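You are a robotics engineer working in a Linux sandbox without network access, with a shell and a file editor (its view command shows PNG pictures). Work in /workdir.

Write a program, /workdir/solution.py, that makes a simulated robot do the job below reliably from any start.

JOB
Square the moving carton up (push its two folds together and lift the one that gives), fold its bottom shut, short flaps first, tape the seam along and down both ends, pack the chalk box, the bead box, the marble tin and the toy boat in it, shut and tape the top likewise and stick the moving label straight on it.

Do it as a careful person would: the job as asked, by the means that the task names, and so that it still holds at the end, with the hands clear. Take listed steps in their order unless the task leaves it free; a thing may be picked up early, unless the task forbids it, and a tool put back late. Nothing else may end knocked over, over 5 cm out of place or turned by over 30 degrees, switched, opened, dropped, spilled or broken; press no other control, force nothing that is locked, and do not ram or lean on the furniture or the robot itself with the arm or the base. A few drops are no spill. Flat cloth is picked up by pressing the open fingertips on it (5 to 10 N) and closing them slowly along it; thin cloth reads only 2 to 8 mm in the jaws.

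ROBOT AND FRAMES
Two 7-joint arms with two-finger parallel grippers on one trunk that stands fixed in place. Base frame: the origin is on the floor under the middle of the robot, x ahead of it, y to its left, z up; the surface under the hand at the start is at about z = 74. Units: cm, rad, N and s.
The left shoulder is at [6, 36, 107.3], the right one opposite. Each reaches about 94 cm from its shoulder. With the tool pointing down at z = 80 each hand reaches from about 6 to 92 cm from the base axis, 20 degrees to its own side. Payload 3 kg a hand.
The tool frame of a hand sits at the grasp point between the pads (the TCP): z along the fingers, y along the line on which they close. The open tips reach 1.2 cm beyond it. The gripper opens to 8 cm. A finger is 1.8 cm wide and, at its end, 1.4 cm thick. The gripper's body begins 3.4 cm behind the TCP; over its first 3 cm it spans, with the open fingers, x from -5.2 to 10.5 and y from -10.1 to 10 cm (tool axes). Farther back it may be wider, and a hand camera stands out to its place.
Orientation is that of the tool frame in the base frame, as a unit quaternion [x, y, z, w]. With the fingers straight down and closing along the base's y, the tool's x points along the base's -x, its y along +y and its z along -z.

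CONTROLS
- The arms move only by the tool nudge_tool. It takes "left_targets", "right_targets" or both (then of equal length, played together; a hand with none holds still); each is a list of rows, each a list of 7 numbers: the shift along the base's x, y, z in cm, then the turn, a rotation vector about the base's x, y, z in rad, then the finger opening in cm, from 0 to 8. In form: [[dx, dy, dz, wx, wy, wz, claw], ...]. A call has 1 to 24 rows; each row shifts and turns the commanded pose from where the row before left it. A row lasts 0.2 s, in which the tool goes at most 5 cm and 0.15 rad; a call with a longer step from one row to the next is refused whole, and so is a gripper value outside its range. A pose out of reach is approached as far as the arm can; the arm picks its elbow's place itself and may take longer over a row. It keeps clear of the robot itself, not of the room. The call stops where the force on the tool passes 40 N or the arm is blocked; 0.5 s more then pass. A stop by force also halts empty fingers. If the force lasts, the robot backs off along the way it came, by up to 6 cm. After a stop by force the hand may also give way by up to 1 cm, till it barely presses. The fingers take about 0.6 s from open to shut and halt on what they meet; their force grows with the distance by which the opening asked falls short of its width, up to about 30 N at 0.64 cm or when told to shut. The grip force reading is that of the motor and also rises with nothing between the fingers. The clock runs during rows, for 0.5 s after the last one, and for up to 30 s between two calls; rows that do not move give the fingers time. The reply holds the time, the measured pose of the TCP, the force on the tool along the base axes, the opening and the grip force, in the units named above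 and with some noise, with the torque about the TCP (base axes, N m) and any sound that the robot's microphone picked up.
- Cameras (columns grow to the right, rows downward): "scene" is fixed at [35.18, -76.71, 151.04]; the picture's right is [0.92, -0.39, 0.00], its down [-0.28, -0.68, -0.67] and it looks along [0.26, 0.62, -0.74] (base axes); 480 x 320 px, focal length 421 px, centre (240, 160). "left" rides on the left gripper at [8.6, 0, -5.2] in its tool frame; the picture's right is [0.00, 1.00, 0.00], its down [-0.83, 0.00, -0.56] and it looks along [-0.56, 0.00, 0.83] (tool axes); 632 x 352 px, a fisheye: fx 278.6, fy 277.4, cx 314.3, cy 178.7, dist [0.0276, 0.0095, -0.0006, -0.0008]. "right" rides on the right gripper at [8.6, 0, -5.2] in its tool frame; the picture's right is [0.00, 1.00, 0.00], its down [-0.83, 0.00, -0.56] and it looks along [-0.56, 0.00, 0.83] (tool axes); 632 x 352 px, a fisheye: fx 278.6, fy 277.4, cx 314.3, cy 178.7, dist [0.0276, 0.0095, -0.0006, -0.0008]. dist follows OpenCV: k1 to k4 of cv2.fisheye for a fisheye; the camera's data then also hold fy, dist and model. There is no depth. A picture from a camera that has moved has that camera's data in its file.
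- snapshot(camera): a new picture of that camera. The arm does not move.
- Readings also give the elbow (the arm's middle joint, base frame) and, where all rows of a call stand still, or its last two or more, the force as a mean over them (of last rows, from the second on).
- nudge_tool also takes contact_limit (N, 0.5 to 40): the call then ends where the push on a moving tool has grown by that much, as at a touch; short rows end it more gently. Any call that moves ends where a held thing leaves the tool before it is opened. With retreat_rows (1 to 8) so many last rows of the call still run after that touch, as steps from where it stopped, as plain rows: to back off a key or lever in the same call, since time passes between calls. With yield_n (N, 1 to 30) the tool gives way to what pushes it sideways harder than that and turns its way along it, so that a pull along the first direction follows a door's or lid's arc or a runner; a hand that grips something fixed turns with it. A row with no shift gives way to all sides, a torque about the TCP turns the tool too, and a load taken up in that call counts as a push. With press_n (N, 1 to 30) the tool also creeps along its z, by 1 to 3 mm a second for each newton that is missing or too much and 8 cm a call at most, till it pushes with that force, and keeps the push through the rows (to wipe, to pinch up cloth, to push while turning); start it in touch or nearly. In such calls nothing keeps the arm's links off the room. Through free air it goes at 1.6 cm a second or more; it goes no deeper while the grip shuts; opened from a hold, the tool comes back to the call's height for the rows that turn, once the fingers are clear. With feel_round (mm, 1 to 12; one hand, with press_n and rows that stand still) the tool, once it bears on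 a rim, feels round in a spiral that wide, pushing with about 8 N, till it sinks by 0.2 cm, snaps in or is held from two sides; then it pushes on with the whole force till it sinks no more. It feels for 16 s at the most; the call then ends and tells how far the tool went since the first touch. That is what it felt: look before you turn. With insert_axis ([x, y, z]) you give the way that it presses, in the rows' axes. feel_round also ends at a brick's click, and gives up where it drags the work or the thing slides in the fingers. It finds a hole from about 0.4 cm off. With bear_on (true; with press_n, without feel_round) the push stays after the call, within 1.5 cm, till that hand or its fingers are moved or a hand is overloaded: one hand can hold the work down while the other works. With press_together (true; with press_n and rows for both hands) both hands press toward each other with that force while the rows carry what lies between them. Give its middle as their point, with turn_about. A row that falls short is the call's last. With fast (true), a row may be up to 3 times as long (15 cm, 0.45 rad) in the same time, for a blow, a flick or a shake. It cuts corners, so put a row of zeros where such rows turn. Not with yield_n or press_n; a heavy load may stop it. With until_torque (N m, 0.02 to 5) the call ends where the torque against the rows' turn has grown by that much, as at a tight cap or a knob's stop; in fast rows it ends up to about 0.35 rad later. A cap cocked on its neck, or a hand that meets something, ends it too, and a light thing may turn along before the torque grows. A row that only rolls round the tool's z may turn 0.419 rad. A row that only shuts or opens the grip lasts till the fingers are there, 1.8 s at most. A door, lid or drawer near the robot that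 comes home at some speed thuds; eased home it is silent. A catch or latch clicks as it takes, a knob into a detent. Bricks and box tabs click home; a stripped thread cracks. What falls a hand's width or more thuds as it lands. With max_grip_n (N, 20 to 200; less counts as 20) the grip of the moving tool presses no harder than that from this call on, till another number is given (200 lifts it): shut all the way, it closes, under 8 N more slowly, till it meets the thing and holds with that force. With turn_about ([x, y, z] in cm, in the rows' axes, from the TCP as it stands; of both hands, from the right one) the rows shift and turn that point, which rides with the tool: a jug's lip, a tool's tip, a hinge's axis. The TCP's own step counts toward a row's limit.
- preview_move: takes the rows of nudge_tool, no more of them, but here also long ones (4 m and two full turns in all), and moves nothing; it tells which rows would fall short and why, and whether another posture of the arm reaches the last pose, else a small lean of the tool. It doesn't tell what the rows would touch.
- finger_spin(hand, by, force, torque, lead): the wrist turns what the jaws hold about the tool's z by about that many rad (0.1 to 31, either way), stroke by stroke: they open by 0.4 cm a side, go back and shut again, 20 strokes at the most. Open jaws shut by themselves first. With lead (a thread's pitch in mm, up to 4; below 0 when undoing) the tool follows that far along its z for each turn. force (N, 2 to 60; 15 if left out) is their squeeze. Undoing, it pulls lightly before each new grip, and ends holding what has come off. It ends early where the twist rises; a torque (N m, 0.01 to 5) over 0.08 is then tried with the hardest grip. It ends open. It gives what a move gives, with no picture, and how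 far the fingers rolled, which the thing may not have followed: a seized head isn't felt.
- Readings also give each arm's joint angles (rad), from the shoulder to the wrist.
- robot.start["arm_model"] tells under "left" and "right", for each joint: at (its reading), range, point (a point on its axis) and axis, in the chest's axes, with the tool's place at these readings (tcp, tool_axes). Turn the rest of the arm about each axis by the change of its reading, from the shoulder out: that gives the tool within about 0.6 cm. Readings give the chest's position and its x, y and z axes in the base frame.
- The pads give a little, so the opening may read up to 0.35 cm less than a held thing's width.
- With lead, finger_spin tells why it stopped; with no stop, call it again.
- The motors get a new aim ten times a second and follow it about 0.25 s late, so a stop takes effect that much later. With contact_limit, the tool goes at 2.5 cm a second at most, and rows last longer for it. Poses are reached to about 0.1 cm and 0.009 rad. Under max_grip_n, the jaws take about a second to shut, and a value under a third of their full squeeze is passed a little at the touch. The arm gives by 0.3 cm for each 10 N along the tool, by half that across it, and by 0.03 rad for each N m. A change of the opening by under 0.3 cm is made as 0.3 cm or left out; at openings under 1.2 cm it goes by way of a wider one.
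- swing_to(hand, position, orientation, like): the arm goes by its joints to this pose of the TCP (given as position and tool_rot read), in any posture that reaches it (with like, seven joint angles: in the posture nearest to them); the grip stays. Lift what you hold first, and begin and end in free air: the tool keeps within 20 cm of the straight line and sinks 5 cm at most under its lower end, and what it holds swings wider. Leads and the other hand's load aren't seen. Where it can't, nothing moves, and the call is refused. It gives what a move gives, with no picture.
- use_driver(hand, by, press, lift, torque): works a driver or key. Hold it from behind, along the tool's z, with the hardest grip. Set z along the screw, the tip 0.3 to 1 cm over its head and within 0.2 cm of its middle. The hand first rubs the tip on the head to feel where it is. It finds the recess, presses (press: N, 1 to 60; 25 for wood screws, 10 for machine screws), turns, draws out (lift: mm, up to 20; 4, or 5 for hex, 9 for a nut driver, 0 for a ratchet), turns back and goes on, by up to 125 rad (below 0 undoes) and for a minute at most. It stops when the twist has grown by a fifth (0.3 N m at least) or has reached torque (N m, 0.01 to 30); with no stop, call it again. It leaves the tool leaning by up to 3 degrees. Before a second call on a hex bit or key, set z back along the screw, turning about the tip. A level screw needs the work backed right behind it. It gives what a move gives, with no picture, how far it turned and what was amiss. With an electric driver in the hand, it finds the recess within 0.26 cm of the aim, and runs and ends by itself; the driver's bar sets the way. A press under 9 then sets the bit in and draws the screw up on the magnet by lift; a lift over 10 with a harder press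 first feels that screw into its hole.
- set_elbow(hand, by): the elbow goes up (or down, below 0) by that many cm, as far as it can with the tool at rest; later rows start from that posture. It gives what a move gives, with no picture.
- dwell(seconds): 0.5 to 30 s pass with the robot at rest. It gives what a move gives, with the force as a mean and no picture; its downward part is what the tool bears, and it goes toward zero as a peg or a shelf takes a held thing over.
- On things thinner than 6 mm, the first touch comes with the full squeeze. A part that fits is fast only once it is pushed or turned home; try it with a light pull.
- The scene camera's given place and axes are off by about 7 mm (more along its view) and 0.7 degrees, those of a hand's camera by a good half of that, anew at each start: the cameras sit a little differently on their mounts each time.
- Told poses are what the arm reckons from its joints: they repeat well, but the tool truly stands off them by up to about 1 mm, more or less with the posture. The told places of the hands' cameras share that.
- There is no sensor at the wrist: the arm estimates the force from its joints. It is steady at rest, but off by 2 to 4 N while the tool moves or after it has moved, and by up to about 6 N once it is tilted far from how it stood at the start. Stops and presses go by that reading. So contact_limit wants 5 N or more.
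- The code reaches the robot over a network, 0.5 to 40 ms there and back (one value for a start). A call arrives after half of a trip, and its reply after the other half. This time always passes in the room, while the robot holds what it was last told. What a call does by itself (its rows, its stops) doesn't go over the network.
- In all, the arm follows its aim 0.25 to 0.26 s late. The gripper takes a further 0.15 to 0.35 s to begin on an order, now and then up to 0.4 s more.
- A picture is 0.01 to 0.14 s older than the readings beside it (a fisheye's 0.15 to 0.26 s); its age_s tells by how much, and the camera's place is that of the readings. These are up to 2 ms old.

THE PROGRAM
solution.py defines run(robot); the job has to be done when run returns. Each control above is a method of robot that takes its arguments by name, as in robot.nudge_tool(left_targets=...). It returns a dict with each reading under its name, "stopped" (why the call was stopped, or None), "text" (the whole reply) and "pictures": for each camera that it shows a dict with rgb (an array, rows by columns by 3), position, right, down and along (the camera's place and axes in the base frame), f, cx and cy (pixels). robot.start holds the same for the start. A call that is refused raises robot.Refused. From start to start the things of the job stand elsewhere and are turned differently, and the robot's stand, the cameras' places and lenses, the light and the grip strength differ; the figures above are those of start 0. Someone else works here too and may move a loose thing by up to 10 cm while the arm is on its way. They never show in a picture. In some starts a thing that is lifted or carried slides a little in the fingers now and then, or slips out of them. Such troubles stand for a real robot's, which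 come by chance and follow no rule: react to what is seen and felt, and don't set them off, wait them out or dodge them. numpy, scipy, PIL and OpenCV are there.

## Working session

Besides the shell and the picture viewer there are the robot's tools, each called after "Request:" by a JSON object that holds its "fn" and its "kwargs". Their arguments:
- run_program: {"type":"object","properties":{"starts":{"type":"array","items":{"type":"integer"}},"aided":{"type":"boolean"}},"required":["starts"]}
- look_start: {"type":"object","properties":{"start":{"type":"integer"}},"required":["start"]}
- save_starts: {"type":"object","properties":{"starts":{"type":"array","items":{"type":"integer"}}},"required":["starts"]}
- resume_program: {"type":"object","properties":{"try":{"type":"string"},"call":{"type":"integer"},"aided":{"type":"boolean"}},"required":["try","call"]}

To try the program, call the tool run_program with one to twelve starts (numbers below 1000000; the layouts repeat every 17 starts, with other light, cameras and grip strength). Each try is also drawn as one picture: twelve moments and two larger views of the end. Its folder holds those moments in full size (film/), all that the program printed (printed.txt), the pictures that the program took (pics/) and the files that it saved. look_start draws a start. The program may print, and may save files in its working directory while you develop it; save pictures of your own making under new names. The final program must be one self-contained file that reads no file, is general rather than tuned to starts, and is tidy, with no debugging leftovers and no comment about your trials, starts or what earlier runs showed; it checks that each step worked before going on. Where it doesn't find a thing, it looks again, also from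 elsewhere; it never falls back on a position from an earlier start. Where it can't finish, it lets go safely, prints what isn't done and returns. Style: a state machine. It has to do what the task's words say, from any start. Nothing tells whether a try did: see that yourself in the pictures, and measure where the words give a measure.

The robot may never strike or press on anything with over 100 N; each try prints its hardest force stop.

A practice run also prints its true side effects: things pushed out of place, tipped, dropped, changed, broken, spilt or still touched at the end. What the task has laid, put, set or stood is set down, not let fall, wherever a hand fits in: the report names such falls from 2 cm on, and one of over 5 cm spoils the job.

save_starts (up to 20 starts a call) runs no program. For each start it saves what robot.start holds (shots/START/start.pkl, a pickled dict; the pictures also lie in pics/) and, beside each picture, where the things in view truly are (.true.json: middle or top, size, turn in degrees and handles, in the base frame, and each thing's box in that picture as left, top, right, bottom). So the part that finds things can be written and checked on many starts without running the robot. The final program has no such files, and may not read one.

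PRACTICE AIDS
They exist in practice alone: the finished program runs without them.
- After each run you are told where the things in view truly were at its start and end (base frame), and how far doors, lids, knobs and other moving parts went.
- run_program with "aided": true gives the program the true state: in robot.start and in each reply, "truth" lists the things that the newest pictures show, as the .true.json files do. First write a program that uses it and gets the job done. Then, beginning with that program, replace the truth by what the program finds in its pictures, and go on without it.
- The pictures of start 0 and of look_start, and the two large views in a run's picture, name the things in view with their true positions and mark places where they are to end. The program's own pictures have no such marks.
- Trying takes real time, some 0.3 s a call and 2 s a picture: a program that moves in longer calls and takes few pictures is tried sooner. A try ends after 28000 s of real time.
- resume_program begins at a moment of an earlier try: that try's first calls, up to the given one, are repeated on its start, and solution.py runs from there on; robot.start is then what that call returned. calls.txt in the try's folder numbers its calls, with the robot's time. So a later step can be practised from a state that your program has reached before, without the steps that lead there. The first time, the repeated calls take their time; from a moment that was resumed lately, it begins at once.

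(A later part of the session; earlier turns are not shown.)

```bash
cd /workdir; ls; ls src dev; wc -l src/*; ls runs | tail -12
```

```text
__pycache__
dev
pics
runs
shots
solution.py
src
start0
tmp
dev:
aided.py
base.py
e1.py
e2.py
g.py
lay.py
lg.sh
lib.py
main.py
mk.py
mk.sh
mont.py
r3.py
r4.py
r5.py
r6.py
reach1.py
reach2.py
t1.py
tools.py

src:
a_geom.py
b_kin.py
c_arms.py
d_view.py
e_eyes.py
p_job.py
z_dev.py
  113 src/a_geom.py
  115 src/b_kin.py
  122 src/c_arms.py
  270 src/d_view.py
   88 src/e_eyes.py
  209 src/p_job.py
   42 src/z_dev.py
  959 total
042_start21
042_start23
042_start24
042_start25
043_start0
043_start3
043_start8
043_start9
044_start0
044_start7
044_start8
044_start9
```

```bash
cd /workdir; cat src/a_geom.py src/b_kin.py src/c_arms.py
```

```text
"""Squares up a moving carton, tapes its bottom, packs four toys, tapes its top and labels it.

Lengths are in cm and angles in degrees, joint angles in rad. A pose is a pair (position, rotation matrix).
"""
from functools import partial

import cv2
import numpy as np
from scipy.optimize import least_squares
from scipy.sparse import coo_matrix
from scipy.sparse.csgraph import dijkstra
from scipy.spatial import cKDTree
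from scipy.spatial.transform import Rotation

LEFT, RIGHT = "left", "right"
HANDS = (LEFT, RIGHT)
SIDE = {LEFT: 1, RIGHT: -1}
X, Y, UP = np.eye(3)
TABLE = 74.0
WALL, FLAP, CARD = 10.1, 7.6, 0.35      # the carton is 22 by 15 inside
RIM = {True: 17.7, False: 10.35}        # height of its upper creases, bottom up or not
PINCH = 7.5                             # where a long flap is held, from its middle
BOARD = 1.1
FINGER_ROOM = 2.6


class Trouble(Exception):
    """A step did not work."""


# ---------------------------------------------------------------- geometry

def vec(*values):
    return np.array(values, float)


def unit(v):
    return np.asarray(v, float) / np.linalg.norm(v)


def sin(degrees):
    return np.sin(np.radians(degrees))


def cos(degrees):
    return np.cos(np.radians(degrees))


def heading(degrees):
    return vec(cos(degrees), sin(degrees), 0)


def bearing(v):
    return np.degrees(np.arctan2(v[1], v[0]))


def wrap(degrees, period=360):
    return (degrees + period / 2) % period - period / 2


def turn(axis, degrees):
    return Rotation.from_rotvec(unit(axis) * np.radians(degrees)).as_matrix()


def tool(fingers, camera):
    """Orientation of a hand whose fingers point one way and whose camera stands out the other way."""
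    z = unit(fingers)
    x = unit(camera - z * np.dot(camera, z))
    return np.column_stack([x, np.cross(z, x), z])


def leaning(camera, degrees=0.0):
    """Fingers down, camera toward a level direction, the wrist leaning toward the camera's side."""
    return tool(-UP * cos(degrees) - camera * sin(degrees), camera)


class Place:
    """A level frame: a along its heading, b to the left of that, z above the table."""

    def __init__(self, x, y, yaw):
        self.x, self.y, self.yaw = float(x), float(y), float(yaw)
        self.values = self.x, self.y, self.yaw
        self.a, self.b = heading(yaw), heading(yaw + 90)

    def __call__(self, a=0.0, b=0.0, z=0.0):
        return vec(self.x, self.y, TABLE + z) + a * self.a + b * self.b

    def local(self, point):
        d = point - self()
        return np.stack([d @ self.a, d @ self.b, d[..., 2]], -1)

    def moved(self, a=0.0, b=0.0, yaw=0.0):
        return Place(*self(a, b)[:2], self.yaw + yaw)

    def facing(self, yaw, period=180):
        """The same place with the one of its equivalent headings that is nearest to yaw."""
        return Place(self.x, self.y, yaw + wrap(self.yaw - yaw, period))


def between(first, second, share):
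    swing = Rotation.from_matrix(second[1] @ first[1].T).as_rotvec()
    return first[0] + (second[0] - first[0]) * share, Rotation.from_rotvec(swing * share).as_matrix() @ first[1]


def dense(poses, step, angle):
    out = [poses[0][:2]]
    for first, second in zip(poses, poses[1:]):
        swing = Rotation.from_matrix(second[1] @ first[1].T).magnitude()
        n = max(1, int(np.ceil(max(np.linalg.norm(second[0] - first[0]) / step, swing / angle))))
        out += [between(first, second, i / n) for i in range(1, n + 1)]
    return out


# ---------------------------------------------------------------- arm kinematics (the left arm mirrors the right)

JOINT_LOW = vec(-2.86, -1.73, -2.86, 0.1, -2.86, -0.58, -3.65)
JOINT_HIGH = vec(2.86, 1.73, 2.86, 3.04, 2.86, 3.12, 2.08)
SHOULDER = vec(6, -36, 107.3)
UPPER_ARM, FOREARM, WRIST = vec(8.25, 0, 31.6), vec(-8.25, 0, 38.4), vec(-8.8, 0, 20.7)
MIRROR = {LEFT: vec(1, -1, 1), RIGHT: vec(1, 1, 1)}
HAND_POINTS = np.array([[0, 0, 1.2], [0, 10, -3.4], [0, -10, -3.4], [11, 0, -5], [0, 0, -14]])


def mirrored(hand, pose):
    m = MIRROR[hand]
    return pose[0] * m, pose[1] * np.outer(m, m)


def about_z(q):
    c, s, o = np.cos(q), np.sin(q), np.zeros_like(q)
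    return np.moveaxis(np.array([[c, -s, o], [s, c, o], [o, o, o + 1]]), (0, 1), (-2, -1))


def about_y(q):
    c, s, o = np.cos(q), np.sin(q), np.zeros_like(q)
    return np.moveaxis(np.array([[c, o, s], [o, o + 1, o], [-s, o, c]]), (0, 1), (-2, -1))


def forward(q):
    """Tool position and orientation, elbow, wrist and link orientations of the right arm."""
    links = [about_z(q[..., 0])]
    for i, about in enumerate((about_y, about_z, about_y, about_z, about_y, about_z), 1):
        links.append(links[-1] @ about(q[..., i]))
    elbow = SHOULDER + links[2] @ UPPER_ARM
    wrist = elbow + links[3] @ FOREARM
    return wrist + links[5] @ WRIST, links[6], elbow, wrist, links


def postures(hand, pose, samples=160):
    """The postures that reach a pose with the second joint positive, over the range of the last joint."""
    p, axes = mirrored(hand, pose)
    q7 = np.linspace(JOINT_LOW[6], JOINT_HIGH[6], samples)
    link6 = axes @ about_z(-q7)
    wrist = p - SHOULDER - link6 @ WRIST
    upper, fore = np.linalg.norm(UPPER_ARM), np.linalg.norm(FOREARM)
    found = []
    with np.errstate(invalid="ignore", divide="ignore"):
        q4 = 0.467 + np.arccos(((wrist ** 2).sum(1) - upper ** 2 - fore ** 2) / (2 * upper * fore))
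        in4, in6 = about_y(-q4) @ UPPER_ARM + FOREARM, np.einsum("nji,nj->ni", link6, wrist)
        roll = np.arcsin(-in6[:, 1] / in4[:, 0])
        for q5 in (roll, (2 * np.pi - roll) % (2 * np.pi) - np.pi):
            q6 = np.arctan2(in4[:, 0] * np.cos(q5), in4[:, 2]) - np.arctan2(in6[:, 0], in6[:, 2])
            q6 = (q6 + 2) % (2 * np.pi) - 2
            m = link6 @ about_y(-q6) @ about_z(-q5) @ about_y(-q4)
            found.append(np.stack([np.arctan2(m[:, 1, 2], m[:, 0, 2]), np.arccos(m[:, 2, 2]),
                                   np.arctan2(m[:, 2, 1], -m[:, 2, 0]), q4, q5, q6, q7], 1))
        q = np.concatenate(found)
        return q[((q > JOINT_LOW) & (q < JOINT_HIGH)).all(1)]


def ease(q):
    """How far a posture is from the joints' ends, the table, the other arm's base and an upright upper arm."""
    _, _, elbow, wrist, _ = forward(q)
    other_base = np.linalg.norm(wrist[..., :2] - vec(6, 36), axis=-1)
    return np.minimum.reduce([np.minimum(q - JOINT_LOW, JOINT_HIGH - q).min(-1), (elbow[..., 2] - 96) / 30,
                              (wrist[..., 2] - 83) / 20, (other_base - 18) / 20, (-14 - elbow[..., 1]) / 30,
                              q[..., 1] - 0.1])


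def follow(hand, q, poses):
    """The least ease on the way, and the last posture, of arms that follow poses with the least joint motion."""
    worst = ease(q)
    for pose in dense(poses, 3, 0.12):
        p, axes = mirrored(hand, pose)
        for last in (False, False, True):
            tcp, now, elbow, wrist, links = forward(q)
            error = np.c_[(p - tcp) / 30, Rotation.from_matrix(axes @ now.transpose(0, 2, 1)).as_rotvec()]
            if last:
                worst = np.minimum(worst, ease(q) - 20 * np.linalg.norm(error, axis=1))
                break
            axis = np.stack([link[..., 1 if i % 2 else 2] for i, link in enumerate(links)], 1)
            origin = np.stack([elbow * 0 + SHOULDER] * 3 + [elbow, wrist, wrist, tcp], 1)
            jt = np.concatenate([np.cross(axis, tcp[:, None] - origin) / 30, axis], 2)
            q = q + (jt @ np.linalg.solve(jt.transpose(0, 2, 1) @ jt + 1e-4 * np.eye(6), error[..., None]))[..., 0]
    return worst, q


def body_points(hand, q, load=None):
    tcp, axes, elbow, wrist, _ = forward(q)
    points = (HAND_POINTS if load is None else np.r_[HAND_POINTS, load]) * MIRROR[hand]
    points = tcp[..., None, :] + np.einsum("...ij,nj->...ni", axes, points)
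    return np.concatenate([points, np.stack([elbow, (elbow + wrist) / 2, wrist], -2)], -2) * MIRROR[hand]


def joint_path(hand, poses, link=0.3):
    """One posture for each of closely spaced poses, where the elbow and wrist may shift freely on the way."""
    found = [postures(hand, pose, 240) for pose in poses]
    if not all(len(q) for q in found):
        return None
    stage = np.concatenate([np.full(len(q), i) for i, q in enumerate(found)])
    q = np.concatenate(found)
    room = ease(q)
    pairs = cKDTree(np.c_[q, stage * link * 0.6]).query_pairs(link * 1.2, output_type="ndarray")
    pairs = pairs[(np.abs(np.diff(stage[pairs], axis=1))[:, 0] <= 1) & (room[pairs].min(1) > 0.03)]
    cost = (np.linalg.norm(q[pairs[:, 0]] - q[pairs[:, 1]], axis=1) + 0.02) * (1 + (0.3 / room[pairs].min(1)) ** 2)
    total, before, _ = dijkstra(coo_matrix((cost, pairs.T), (len(q),) * 2), False, np.flatnonzero(stage == 0),
                                return_predecessors=True, min_only=True)
    ends = np.flatnonzero(stage == len(poses) - 1)
    node = ends[np.argmin(total[ends])]
    if not np.isfinite(total[node]):
        return None
    path = {}
    while node >= 0:
        path[stage[node]] = q[node]
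        node = before[node]
    return [path[i] for i in range(len(poses))]


# ---------------------------------------------------------------- moving the arms

class Arms:
    """Keeps the commanded poses and the newest readings, and turns lists of poses into rows."""

    def __init__(self, robot):
        self.robot = robot
        self.readings = dict(robot.start)
        self.heard = ""
        self.aim = {hand: self.pose(hand) for hand in HANDS}
        self.claw = {hand: float(np.clip(self.opening(hand), 0, 8)) for hand in HANDS}

    def call(self, name, **arguments):
        reply = getattr(self.robot, name)(**arguments)
        self.readings.update(reply)
        self.heard += " " + str(reply.get("heard") or "")
        return reply

    def pose(self, hand):
        return (np.array(self.readings[hand + "_position"], float),
                Rotation.from_quat(self.readings[hand + "_tool_rot"]).as_matrix())

    def force(self, hand):
        return np.array(self.readings[hand + "_force"], float)

    def opening(self, hand):
        return float(self.readings[hand + "_opening"])

    def joints(self, hand):
        return np.array(self.readings[hand + "_joint angles"], float)

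    def shifted(self, hand, shift):
        return self.aim[hand][0] + shift, self.aim[hand][1]

    def rows(self, ways, step, angle):
        """Rows for ways, each a list of (position, orientation[, opening]); their n-th poses are reached together."""
        out = {hand: [] for hand in ways}
        at = {hand: (*self.aim[hand], self.claw[hand]) for hand in ways}
        for i in range(max(map(len, ways.values()))):
            goal = {hand: (*way[i], at[hand][2])[:3] if i < len(way) else at[hand] for hand, way in ways.items()}
            legs = {hand: np.r_[goal[hand][0] - at[hand][0],
                                Rotation.from_matrix(goal[hand][1] @ at[hand][1].T).as_rotvec()] for hand in ways}
            n = max(1, *(int(np.ceil(max(np.linalg.norm(leg[:3]) / step, np.linalg.norm(leg[3:]) / angle) - 1e-6))
                         for leg in legs.values()))
            for hand, leg in legs.items():
                out[hand] += [[*map(float, leg / n), float(goal[hand][2])]] * n
            at = goal
        return out

    def move(self, ways, step=4.8, angle=0.145, hold=0, strict=True, **options):
        """Plays the ways. Returns whether they ran to their end; if strict, anything else is trouble."""
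        rows = self.rows(ways, step, angle)
        rows = {hand: r + [[0.0] * 6 + r[-1][6:]] * hold for hand, r in rows.items()}
        for first in range(0, len(next(iter(rows.values()))), 24):
            part = {hand: r[first:first + 24] for hand, r in rows.items()}
            reply = self.call("nudge_tool", **{hand + "_targets": r for hand, r in part.items()}, **options)
            short = bool(reply["stopped"]) or "out of reach" in reply["text"]
            for hand, r in part.items():
                self.claw[hand] = r[-1][6]
                p, axes = self.aim[hand]
                for row in r:
                    p, axes = p + row[:3], Rotation.from_rotvec(row[3:6]).as_matrix() @ axes
                self.aim[hand] = self.pose(hand) if short or "press_n" in options else (p, axes)
            if short:
                if strict:
                    raise Trouble("a move ended early (%s)" % (reply["stopped"] or "out of reach"))
                return False
        return True

    def shift(self, shifts, **options):
        return self.move({hand: [self.shifted(hand, d)] for hand, d in shifts.items()}, **options)

    def grip(self, openings, **options):
        return self.move({hand: [(*self.aim[hand], c)] for hand, c in openings.items()}, **options)

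    def swing(self, hand, pose, like):
        try:
            reply = self.call("swing_to", hand=hand, position=list(map(float, pose[0])), like=list(map(float, like)),
                              orientation=list(map(float, Rotation.from_matrix(pose[1]).as_quat())))
        except self.robot.Refused as refusal:
            raise Trouble("the %s arm found no way (%s)" % (hand, refusal)) from None
        self.aim[hand] = self.pose(hand)
        if reply["stopped"]:
            raise Trouble("the %s arm was stopped on its way" % hand)

    def route(self, hand, goal, floor, load=None):
        """Swings to a posture, by way of another one where that keeps the arm over the floor and off the other."""
        now, other = self.joints(hand), RIGHT if hand == LEFT else LEFT
        spread = np.random.default_rng(0).normal(size=(400, 7)) * np.linspace(0, 1.2, 400)[:, None]
        via = np.clip((now + goal) / 2 + spread, JOINT_LOW + 0.1, JOINT_HIGH - 0.1)
        share = np.linspace(0, 1, 12)[:, None, None]
        points = body_points(hand, np.concatenate([now + share * (via - now), via + share * (goal - via)]), load)
        apart = np.linalg.norm(points[..., None, :] - body_points(other, self.joints(other)), axis=-1).min(-1)
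        room = np.stack([points[..., 2] - floor, apart - 16, np.hypot(points[..., 0], points[..., 1]) - 22], -1)
        lack = np.maximum(0, np.minimum(0, np.minimum(room[0], room[-1])) - room).max((0, 2, 3))
        travel = np.linalg.norm(np.diff(points[:, :, 0], axis=0), axis=-1).sum(0)
        best = np.argmin(lack + np.linalg.norm(via - now, axis=1) + np.linalg.norm(goal - via, axis=1) + 0.03 * travel)
        for first, last in ((now, via[best]), (via[best], goal)) if best > 20 else ((now, goal),):
            n = int(np.ceil(np.abs(last - first).max() / 2.5))
            for q in np.linspace(first, last, n + 1)[1:]:
                self.swing(hand, mirrored(hand, forward(q)[:2]), q)

    def enter(self, plans, floor=98.0, load=None):
        """Takes each hand through free air to the first of its poses, in a posture that can follow the others."""
        direct = {}
        for hand, poses in plans.items():
            now, choices = self.joints(hand), postures(hand, poses[0])
            if not len(choices):
                raise Trouble("a place is out of the %s arm's reach" % hand)
            room = follow(hand, choices, poses)[0]
            if follow(hand, now[None], [self.aim[hand], *poses])[0][0] > min(0.15, room.max() - 0.05):
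                direct[hand] = poses[:1]
            else:
                worth = np.minimum(room, 0.4) - 0.03 * np.abs(choices - now).sum(1)
                self.route(hand, choices[np.argmax(worth)], floor, load)
        if direct:
            self.move(direct)

    def picture(self, camera):
        return self.call("snapshot", camera=camera)["pictures"][camera]
```

```bash
cd /workdir; cat src/d_view.py src/e_eyes.py
```

```text
# ---------------------------------------------------------------- pictures

# Hue, its spread, and the least and most saturation, of the log colour ratios against the white table.
COLOURS = {"card": (57, 13, 0.17, 0.62), "yellow": (79, 11, 0.25, 0.9), "brown": (36, 13, 0.15, 0.45),
           "blue": (-133, 22, 0.25, 3), "purple": (-64, 25, 0.25, 3), "red": (3, 20, 0.45, 3),
           "teal": (-178, 22, 0.25, 3), "roll": (57, 14, 0.55, 3)}


class Camera:
    """What is learnt about a hand's camera: its white, and a shift and turn of its mount in its own axes."""

    def __init__(self):
        self.white, self.mount = None, np.zeros(6)


class View:
    """A picture from a hand's camera."""

    def __init__(self, camera, picture, pose, opening):
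        self.camera, self.position = camera, np.array(picture["position"], float)
        self.axes = Rotation.from_matrix(np.column_stack([picture[k] for k in ("right", "down", "along")])).as_matrix()
        self.focal, self.centre = vec(picture["f"], picture["fy"]), vec(picture["cx"], picture["cy"])
        self.lens = np.r_[np.array(picture["dist"], float)[::-1], 1]
        self.rgb = cv2.GaussianBlur(np.asarray(picture["rgb"], np.float32), (0, 0), 0.8)
        self.free = self.unblocked(pose, opening)
        light = np.log(self.rgb + 4)
        self.tint = np.dstack([light[..., 0] - light[..., 1], light[..., 1] - light[..., 2], light[..., 1]])
        if camera.white is None:
            table = self.sample(self.tint, self.project(grid(vec(65, 0, TABLE), 30, 50, 1))).reshape(-1, 3)
            table = table[(np.hypot(*(table[:, :2] - vec(0.04, 0.09)).T) < 0.2) & (np.abs(table[:, 2] - 4.5) < 1.03)]
            if len(table) < 50:
                raise Trouble("the table is not in view")
            camera.white = np.median(table[table[:, 2] >= np.median(table[:, 2])], 0).astype(np.float32)
        self.tint -= camera.white

    def unblocked(self, pose, opening):
        """Where the picture shows neither the hand itself nor the lens's rim."""
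        free = np.zeros(self.rgb.shape[:2], np.uint8)
        cv2.circle(free, tuple(map(int, self.centre)), int(self.focal[0] * 1.1), 1, -1)
        free[-22:] = free[:3] = 0
        for side in (-1, 1):
            finger = [(x, side * (opening / 2 + y), z) for x in (-1.1, 1.1) for y, z in
                      ((-0.2, 1.35), (1.6, 1.35), (-0.2, -1.2), (3.3, -2), (0.3, -3.4), (4.5, -3.4))]
            corners = self.project(pose[0] + np.array(finger) @ pose[1].T).astype(np.int32)
            cv2.fillConvexPoly(free, cv2.convexHull(corners), 0)
        return cv2.erode(free, np.ones((9, 9), np.uint8)).astype(np.float32)

    def eye(self, mount=None):
        mount = self.camera.mount if mount is None else mount
        return self.position + self.axes @ mount[:3], self.axes @ Rotation.from_rotvec(mount[3:]).as_matrix()

    def project(self, points, mount=None):
        position, axes = self.eye(mount)
        d = (points - position) @ axes
        off = np.hypot(d[..., 0], d[..., 1]) + 1e-9
        angle = np.minimum(np.arctan2(off, d[..., 2]), 1.6)
        return self.centre + self.focal * d[..., :2] * (angle * np.polyval(self.lens, angle ** 2) / off)[..., None]

    def rays(self, pixels):
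        d = (pixels - self.centre) / self.focal
        angle = bent = np.linalg.norm(d, axis=-1, keepdims=True) + 1e-9
        for _ in range(5):
            angle = bent / np.polyval(self.lens, angle ** 2)
        return np.concatenate([d * np.sin(angle) / bent, np.cos(angle)], -1) @ self.eye()[1].T

    @staticmethod
    def sample(image, pixels):
        where = pixels.reshape(len(pixels), -1, 2).astype(np.float32)
        return cv2.remap(image, where, None, cv2.INTER_LINEAR).reshape(pixels.shape[:-1] + image.shape[2:])

    def like(self, colour):
        """How much each pixel has a colour, from 0 to 1."""
        strength = np.hypot(self.tint[..., 0], self.tint[..., 1])
        if colour == "white":
            return np.clip((0.2 - strength) / 0.1, 0, 1) * np.clip((self.tint[..., 2] + 0.9) / 0.5, 0, 1)
        hue, spread, least, most = COLOURS[colour]
        off = wrap(np.degrees(np.arctan2(self.tint[..., 1], self.tint[..., 0])) - hue) / spread
        return (np.clip((strength - least) / 0.12 + 0.5, 0, 1) * np.clip((most - strength) / 0.12 + 0.5, 0, 1)
                / (1 + off ** 4)).astype(np.float32)


def grid(middle, half_x, half_y, cell):
    x, y = np.meshgrid(np.arange(-half_x, half_x + 0.01, cell), np.arange(-half_y, half_y + 0.01, cell))
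    return middle + np.stack([x, y, 0 * x], -1)


def find_patch(views, colour, size, middle, reach, cell):
    """The place, and how well it is filled, of the level rectangle of a size that best covers a colour."""
    points = grid(middle, reach, reach, cell)
    pixels = [view.project(points) for view in views]
    seen = [view.sample(view.free, at) for view, at in zip(views, pixels)]
    score = sum(s * view.sample(1.2 * view.like(colour) - 0.2 - 0.6 * view.like("white"), at)
                for view, at, s in zip(views, pixels, seen))
    score = score / np.maximum(sum(seen), 1)
    best, centre = (-1, None), ((len(points) - 1) / 2,) * 2
    for yaw in range(-90, 90, 3):
        spin = cv2.getRotationMatrix2D(centre, yaw, 1)
        filled = cv2.blur(cv2.warpAffine(score, spin, score.shape), [int(s / cell) | 1 for s in size])
        _, most, _, at = cv2.minMaxLoc(filled)
        if most > best[0]:
            best = most, Place(*middle[:2], yaw).moved(*(np.array(at) - centre) * cell)
    return best[1], best[0]


# ---------------------------------------------------------------- fitting shapes to outlines
# A shape is an array of slabs, each a corner and three edges.

def slab(place, a, b, z):
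    return np.array([place(a[0], b[0], z[0]), (a[1] - a[0]) * place.a, (b[1] - b[0]) * place.b, (z[1] - z[0]) * UP])


def covered(view, slabs, pixels):
    """Whether the rays through some pixels meet any of the slabs."""
    inverse = np.linalg.inv(slabs[:, 1:])
    start = np.einsum("si,sij->sj", view.eye()[0] - slabs[:, 0], inverse)[:, None]
    along = np.einsum("ni,sij->snj", view.rays(pixels), inverse) + 1e-12
    first, second = -start / along, (1 - start) / along
    return (np.minimum(first, second).max(2) < np.maximum(first, second).min(2)).any(0)


def on_slabs(slabs, index, shares):
    return slabs[index, 0] + np.einsum("ni,nij->nj", shares, slabs[index, 1:])


def outline(view, slabs, spacing):
    """Points of a shape's outline in a view: their slab, their place on it, their pixel and the outward direction."""
    eyes = np.einsum("si,sij->sj", view.eye()[0] - slabs[:, 0], np.linalg.inv(slabs[:, 1:]))
    found = []
    for i, eye in enumerate(eyes):
        facing = eye < 0, eye > 1
        for k, m, n in ((0, 1, 2), (1, 2, 0), (2, 0, 1)):
            count = int(np.linalg.norm(slabs[i, k + 1]) / spacing)
            for s, t in ((0, 0), (0, 1), (1, 0), (1, 1)):
                if count and facing[s][m] != facing[t][n]:
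                    rows = np.zeros((count, 7))
                    rows[:, [0, 1 + m, 1 + n, 4 + k]] = i, s, t, 1
                    rows[:, 1 + k] = (np.arange(count) + 0.5) / count
                    found.append(rows)
    found = np.concatenate(found)
    index, shares, edge = found[:, 0].astype(int), found[:, 1:4], found[:, 4:]
    pixels = view.project(on_slabs(slabs, index, shares))
    along = view.project(on_slabs(slabs, index, shares + 0.01 * edge)) - pixels
    inward = view.project(on_slabs(slabs, index, shares + 0.05 * (0.5 - shares) * (1 - edge))) - pixels
    normals = along[:, ::-1] * vec(1, -1) / (np.linalg.norm(along, axis=1, keepdims=True) + 1e-9)
    normals *= -np.sign((normals * inward).sum(1, keepdims=True))
    keep = (view.sample(view.free, pixels) > 0.9) & ~covered(view, slabs, pixels + 2.5 * normals)
    return index[keep], shares[keep], pixels[keep], normals[keep]


def edges(view, like, pixels, normals, reach):
    """How far outward from each pixel a colour ends, and how clearly."""
    offsets = np.arange(-reach - 4, reach + 4.1, 0.5)
    lines = pixels[:, None] + normals[:, None] * offsets[:, None]
    colour, rgb = view.sample(like, lines), view.sample(view.rgb, lines)
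    step = (colour[:, :-16] + colour[:, 3:-13] - colour[:, 13:-3] - colour[:, 16:]) / 2
    step *= view.sample(view.free, lines)[:, 8:-8]
    sharp = np.linalg.norm(rgb[:, 6:-10] - rgb[:, 10:-6], axis=2)
    best = np.argmax(step * np.sqrt(sharp) * (1 - 0.4 * np.abs(offsets[8:-8]) / reach), 1)
    return offsets[8:-8][best], np.clip(step[np.arange(len(best)), best], 0, 1)


class Fit:
    """Values of a shape that make its outline meet the ends of a colour in some views."""

    def __init__(self, shape, colour, views, values, spread, spacing=0.8):
        self.shape, self.views, self.spacing = shape, views, spacing
        self.likes = [view.like(colour) for view in views]
        self.prior, self.spread = np.array(values, float), np.array(spread, float)
        self.values, self.pairs, self.agreement = self.prior, [], 0.0

    @property
    def place(self):
        return Place(*self.values[:3])

    def match(self, reach):
        slabs, self.pairs, agree = self.shape(*self.values), [], [np.zeros(12)]
        for view, like in zip(self.views, self.likes):
            index, shares, pixels, normals = outline(view, slabs, self.spacing)
            if len(index):
                offset, weight = edges(view, like, pixels, normals, reach)
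                self.pairs.append((view, index, shares, pixels + offset[:, None] * normals, normals, weight))
                agree.append((np.abs(offset) < 2.1) & (weight > 0.25))
        self.agreement = np.concatenate(agree).mean()

    def search(self, reach, swing):
        """Takes the first three values, a level place, to the best within a distance and an angle."""
        slabs, middle = self.shape(*self.values), vec(*self.values[:2], 0)
        shifts, yaws = grid(0 * UP, reach, reach, 0.8).reshape(-1, 1, 3), np.arange(-swing, swing + 1, 5)
        score = np.zeros((len(yaws), len(shifts)))
        for view, like in zip(self.views, self.likes):
            index, shares, _, normals = outline(view, slabs, 2 * self.spacing)
            for row, yaw in zip(score, yaws if len(index) else ()):
                pixels = view.project((on_slabs(slabs, index, shares) - middle) @ turn(UP, yaw).T + middle + shifts)
                step = view.sample(like, pixels - 7 * normals) - view.sample(like, pixels + 7 * normals)
                row += (step * view.sample(view.free, pixels)).sum(1)
        i, j = np.unravel_index(np.argmax(score), score.shape)
        self.prior = self.values = np.r_[self.values[:3] + vec(*shifts[j, 0, :2], yaws[i]), self.values[3:]]
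        return self

    def misses(self, values, mounts, scale):
        slabs, out = self.shape(*values), [(values - self.prior) / self.spread * 3]
        for view, index, shares, pixels, normals, weight in self.pairs:
            miss = ((view.project(on_slabs(slabs, index, shares), mounts.get(view.camera)) - pixels) * normals).sum(1)
            out.append(weight * np.sign(miss) * scale * np.sqrt(np.log1p((miss / scale) ** 2)))
        return np.concatenate(out)


def settle(fits, reaches=(14, 8, 4, 4), cameras=()):
    """Refines some fits together, and with them the mounts of some cameras."""
    play = vec(0.27, 0.27, 0.27, 0.005, 0.005, 0.005)
    cuts = np.cumsum([len(fit.values) for fit in fits] + [6] * len(cameras))[:-1]
    for reach in reaches:
        def misses(values):
            parts = np.split(values, cuts)
            mounts = {camera: part * play for camera, part in zip(cameras, parts[len(fits):])}
            return np.concatenate([fit.misses(part, mounts, reach / 4) for fit, part in zip(fits, parts)]
                                  + [3 * part for part in parts[len(fits):]])

        for fit in fits:
            fit.match(reach)
        start = np.concatenate([fit.values for fit in fits] + [camera.mount / play for camera in cameras])
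        parts = np.split(least_squares(misses, start, max_nfev=6, x_scale="jac").x, cuts)
        for fit, part in zip(fits, parts):
            fit.values = part
        for camera, part in zip(cameras, parts[len(fits):]):
            camera.mount = part * play
    for fit in fits:
        fit.match(4)
    return fits[0]


# ---------------------------------------------------------------- the shapes of the things

def carton(origin, u, v, shear, first=(0, 0, 0, 0), second=(0, 0, 0, 0)):
    """Walls and flaps round the carton's middle; u is along a long wall. The flaps' angles are inward from straight."""
    w = np.cross(u, v)
    long, short = 22 * u, 15 * (cos(shear) * u + sin(shear) * v)
    corner, slabs = origin - (long + short) / 2, []
    for i, side in enumerate((long, short, -long, -short)):
        out = unit(np.cross(side, w))
        slabs.append([corner - WALL / 2 * w, side, CARD * out, WALL * w])
        for end, angle in ((w, first[i]), (-w, second[i])):
            thick = CARD * (out * cos(angle) + end * sin(angle))
            slabs.append([corner + (WALL * end + 0.5 * unit(side) + CARD * out - thick) / 2, side - 0.5 * unit(side),
                          thick, FLAP * (end * cos(angle) - out * sin(angle))])
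        corner = corner + side
    return np.array(slabs)


def lying_carton(x, y, yaw, shear=2):
    """Placed by its left fold."""
    fold = Place(x, y, yaw)
    return carton(fold(11 + 7.5 * cos(shear), 0, CARD + 7.5 * sin(shear)), fold.a, UP, shear)


def flat_carton(x, y, yaw):
    return lying_carton(*Place(x, y, yaw)(-18.5)[:2], yaw)


def standing_carton(bottom_up, x, y, yaw, shear, *flaps):
    """The upper flaps are in the order of their sides: b, -a, -b, a."""
    box = Place(x, y, yaw)
    middle = box(0, 0, RIM[bottom_up] - WALL / 2)
    return carton(middle, -box.a, -box.b, shear, flaps, [0 if bottom_up else 90] * 4)


def board(x, y, yaw):
    return slab(Place(x, y, yaw), (-17.5, 17.5), (-15, 15), (0, BOARD))[None]


# ---------------------------------------------------------------- finding things

class Eyes:
    def __init__(self, arms):
        self.arms = arms
        self.cameras = {hand: Camera() for hand in HANDS}
        self.first, self.boards = [], {}

    def look(self, hands=HANDS):
        arms = self.arms
        return [View(self.cameras[hand], arms.picture(hand), arms.pose(hand), arms.opening(hand)) for hand in hands]

    def layout(self, views):
        """Fits of the flat carton and of both boards."""
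        fits = []
        for shape, colour, size in ((flat_carton, "card", (37, 25)), (board, "yellow", (35, 30)),
                                    (board, "brown", (35, 30))):
            place, filled = find_patch(views, colour, size, vec(65, 0, TABLE + 1), 72, 0.6)
            if filled < 0.15:
                raise Trouble("nothing %s is in view" % colour)
            fits.append(Fit(shape, colour, views, (place.x, place.y, place.yaw), (9, 9, 30), 1))
        settle(fits, (10, 6))
        return fits

    @staticmethod
    def by_slots(flat, views):
        """The flat carton's place, headed away from the fold that is nearer to its upper slots."""
        def darkness(place):
            points = np.array([[place(a - 3.5, side * b, 1) for a in np.arange(-2, 2.1, 0.2)]
                               for side in (-1, 1) for b in np.arange(6, 12, 0.5)])
            light = np.concatenate([view.sample(view.tint[..., 2], at)[view.sample(view.free, at).min(1) > 0.9]
                                    for view, at in ((view, view.project(points)) for view in views)])
            return np.mean(np.median(light, 1) - light.min(1)) if len(light) else 0.15

        return max((flat, flat.moved(yaw=180)), key=darkness).facing(-90, 360)

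    def survey(self):
        self.first = self.look()
        return self.layout(self.first)[0].place

    def calibrate(self):
        """Looks a second time with the hands turned, which shows how the cameras sit on their mounts."""
        views = self.first + self.look()
        fits = self.layout(views)
        settle(fits, (6, 4, 4), list(self.cameras.values()))
        if min(fit.agreement for fit in fits) < 0.55 or fits[0].agreement < 0.7:
            raise Trouble("the views of the table disagree")
        self.boards = {"yellow": fits[1].place, "brown": fits[2].place}
        return self.by_slots(fits[0].place, views), self.front(), self.lane()

    def front(self):
        return self.boards["brown"].x - 17.5

    def lane(self):
        """The free stretch of y between the near halves of the boards."""
        rim = np.array([(17.5 * a, 15 * b) for s in np.linspace(-1, 1, 40) for t in (-1, 1) for a, b in ((s, t), (t, s))])
        brown, yellow = (np.array([self.boards[name](*p) for p in rim]) for name in ("brown", "yellow"))
        return brown[brown[:, 0] < self.front() + 18, 1].max(), yellow[yellow[:, 0] < self.front() + 18, 1].min()

    @staticmethod
    def locate(what, shape, colour, views, values, spread, enough=0.6, spacing=0.8):
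        """Fits a shape where it is expected or, failing that, somewhere round there."""
        best = None
        for reach, swing in ((0, 0), (3, 10), (12, 40)):
            fit = Fit(shape, colour, views, values, spread, spacing)
            settle([fit.search(reach, swing) if reach else fit])
            best = fit if best is None or fit.agreement > best.agreement else best
            if best.agreement > enough + 0.15:
                break
        if best.agreement < enough:
            raise Trouble("the %s is not where it should be" % what)
        return best

    def flat(self, guess):
        views, yellow = self.look(), self.boards["yellow"]
        self.boards["yellow"] = self.locate("toys' board", board, "yellow", views, yellow.values, (3, 3, 5), 0.4).place
        return self.locate("carton", flat_carton, "card", views, guess.values, (9, 9, 30)).place, self.lane()

    def tube(self, fold):
        fit = self.locate("carton", lying_carton, "card", self.look([LEFT]), (*fold.values, 70), (5, 5, 10, 20))
        return fit.place, fit.values[3]

    def box(self, hands, guess, bottom_up, shear, flaps):
        fit = self.locate("carton", partial(standing_carton, bottom_up), "card", self.look(hands),
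                          (*guess.values, shear, *flaps), (3, 3, 10, 10, 15, 15, 15, 15), 0.3)
        return fit.place, fit.values[3]
```

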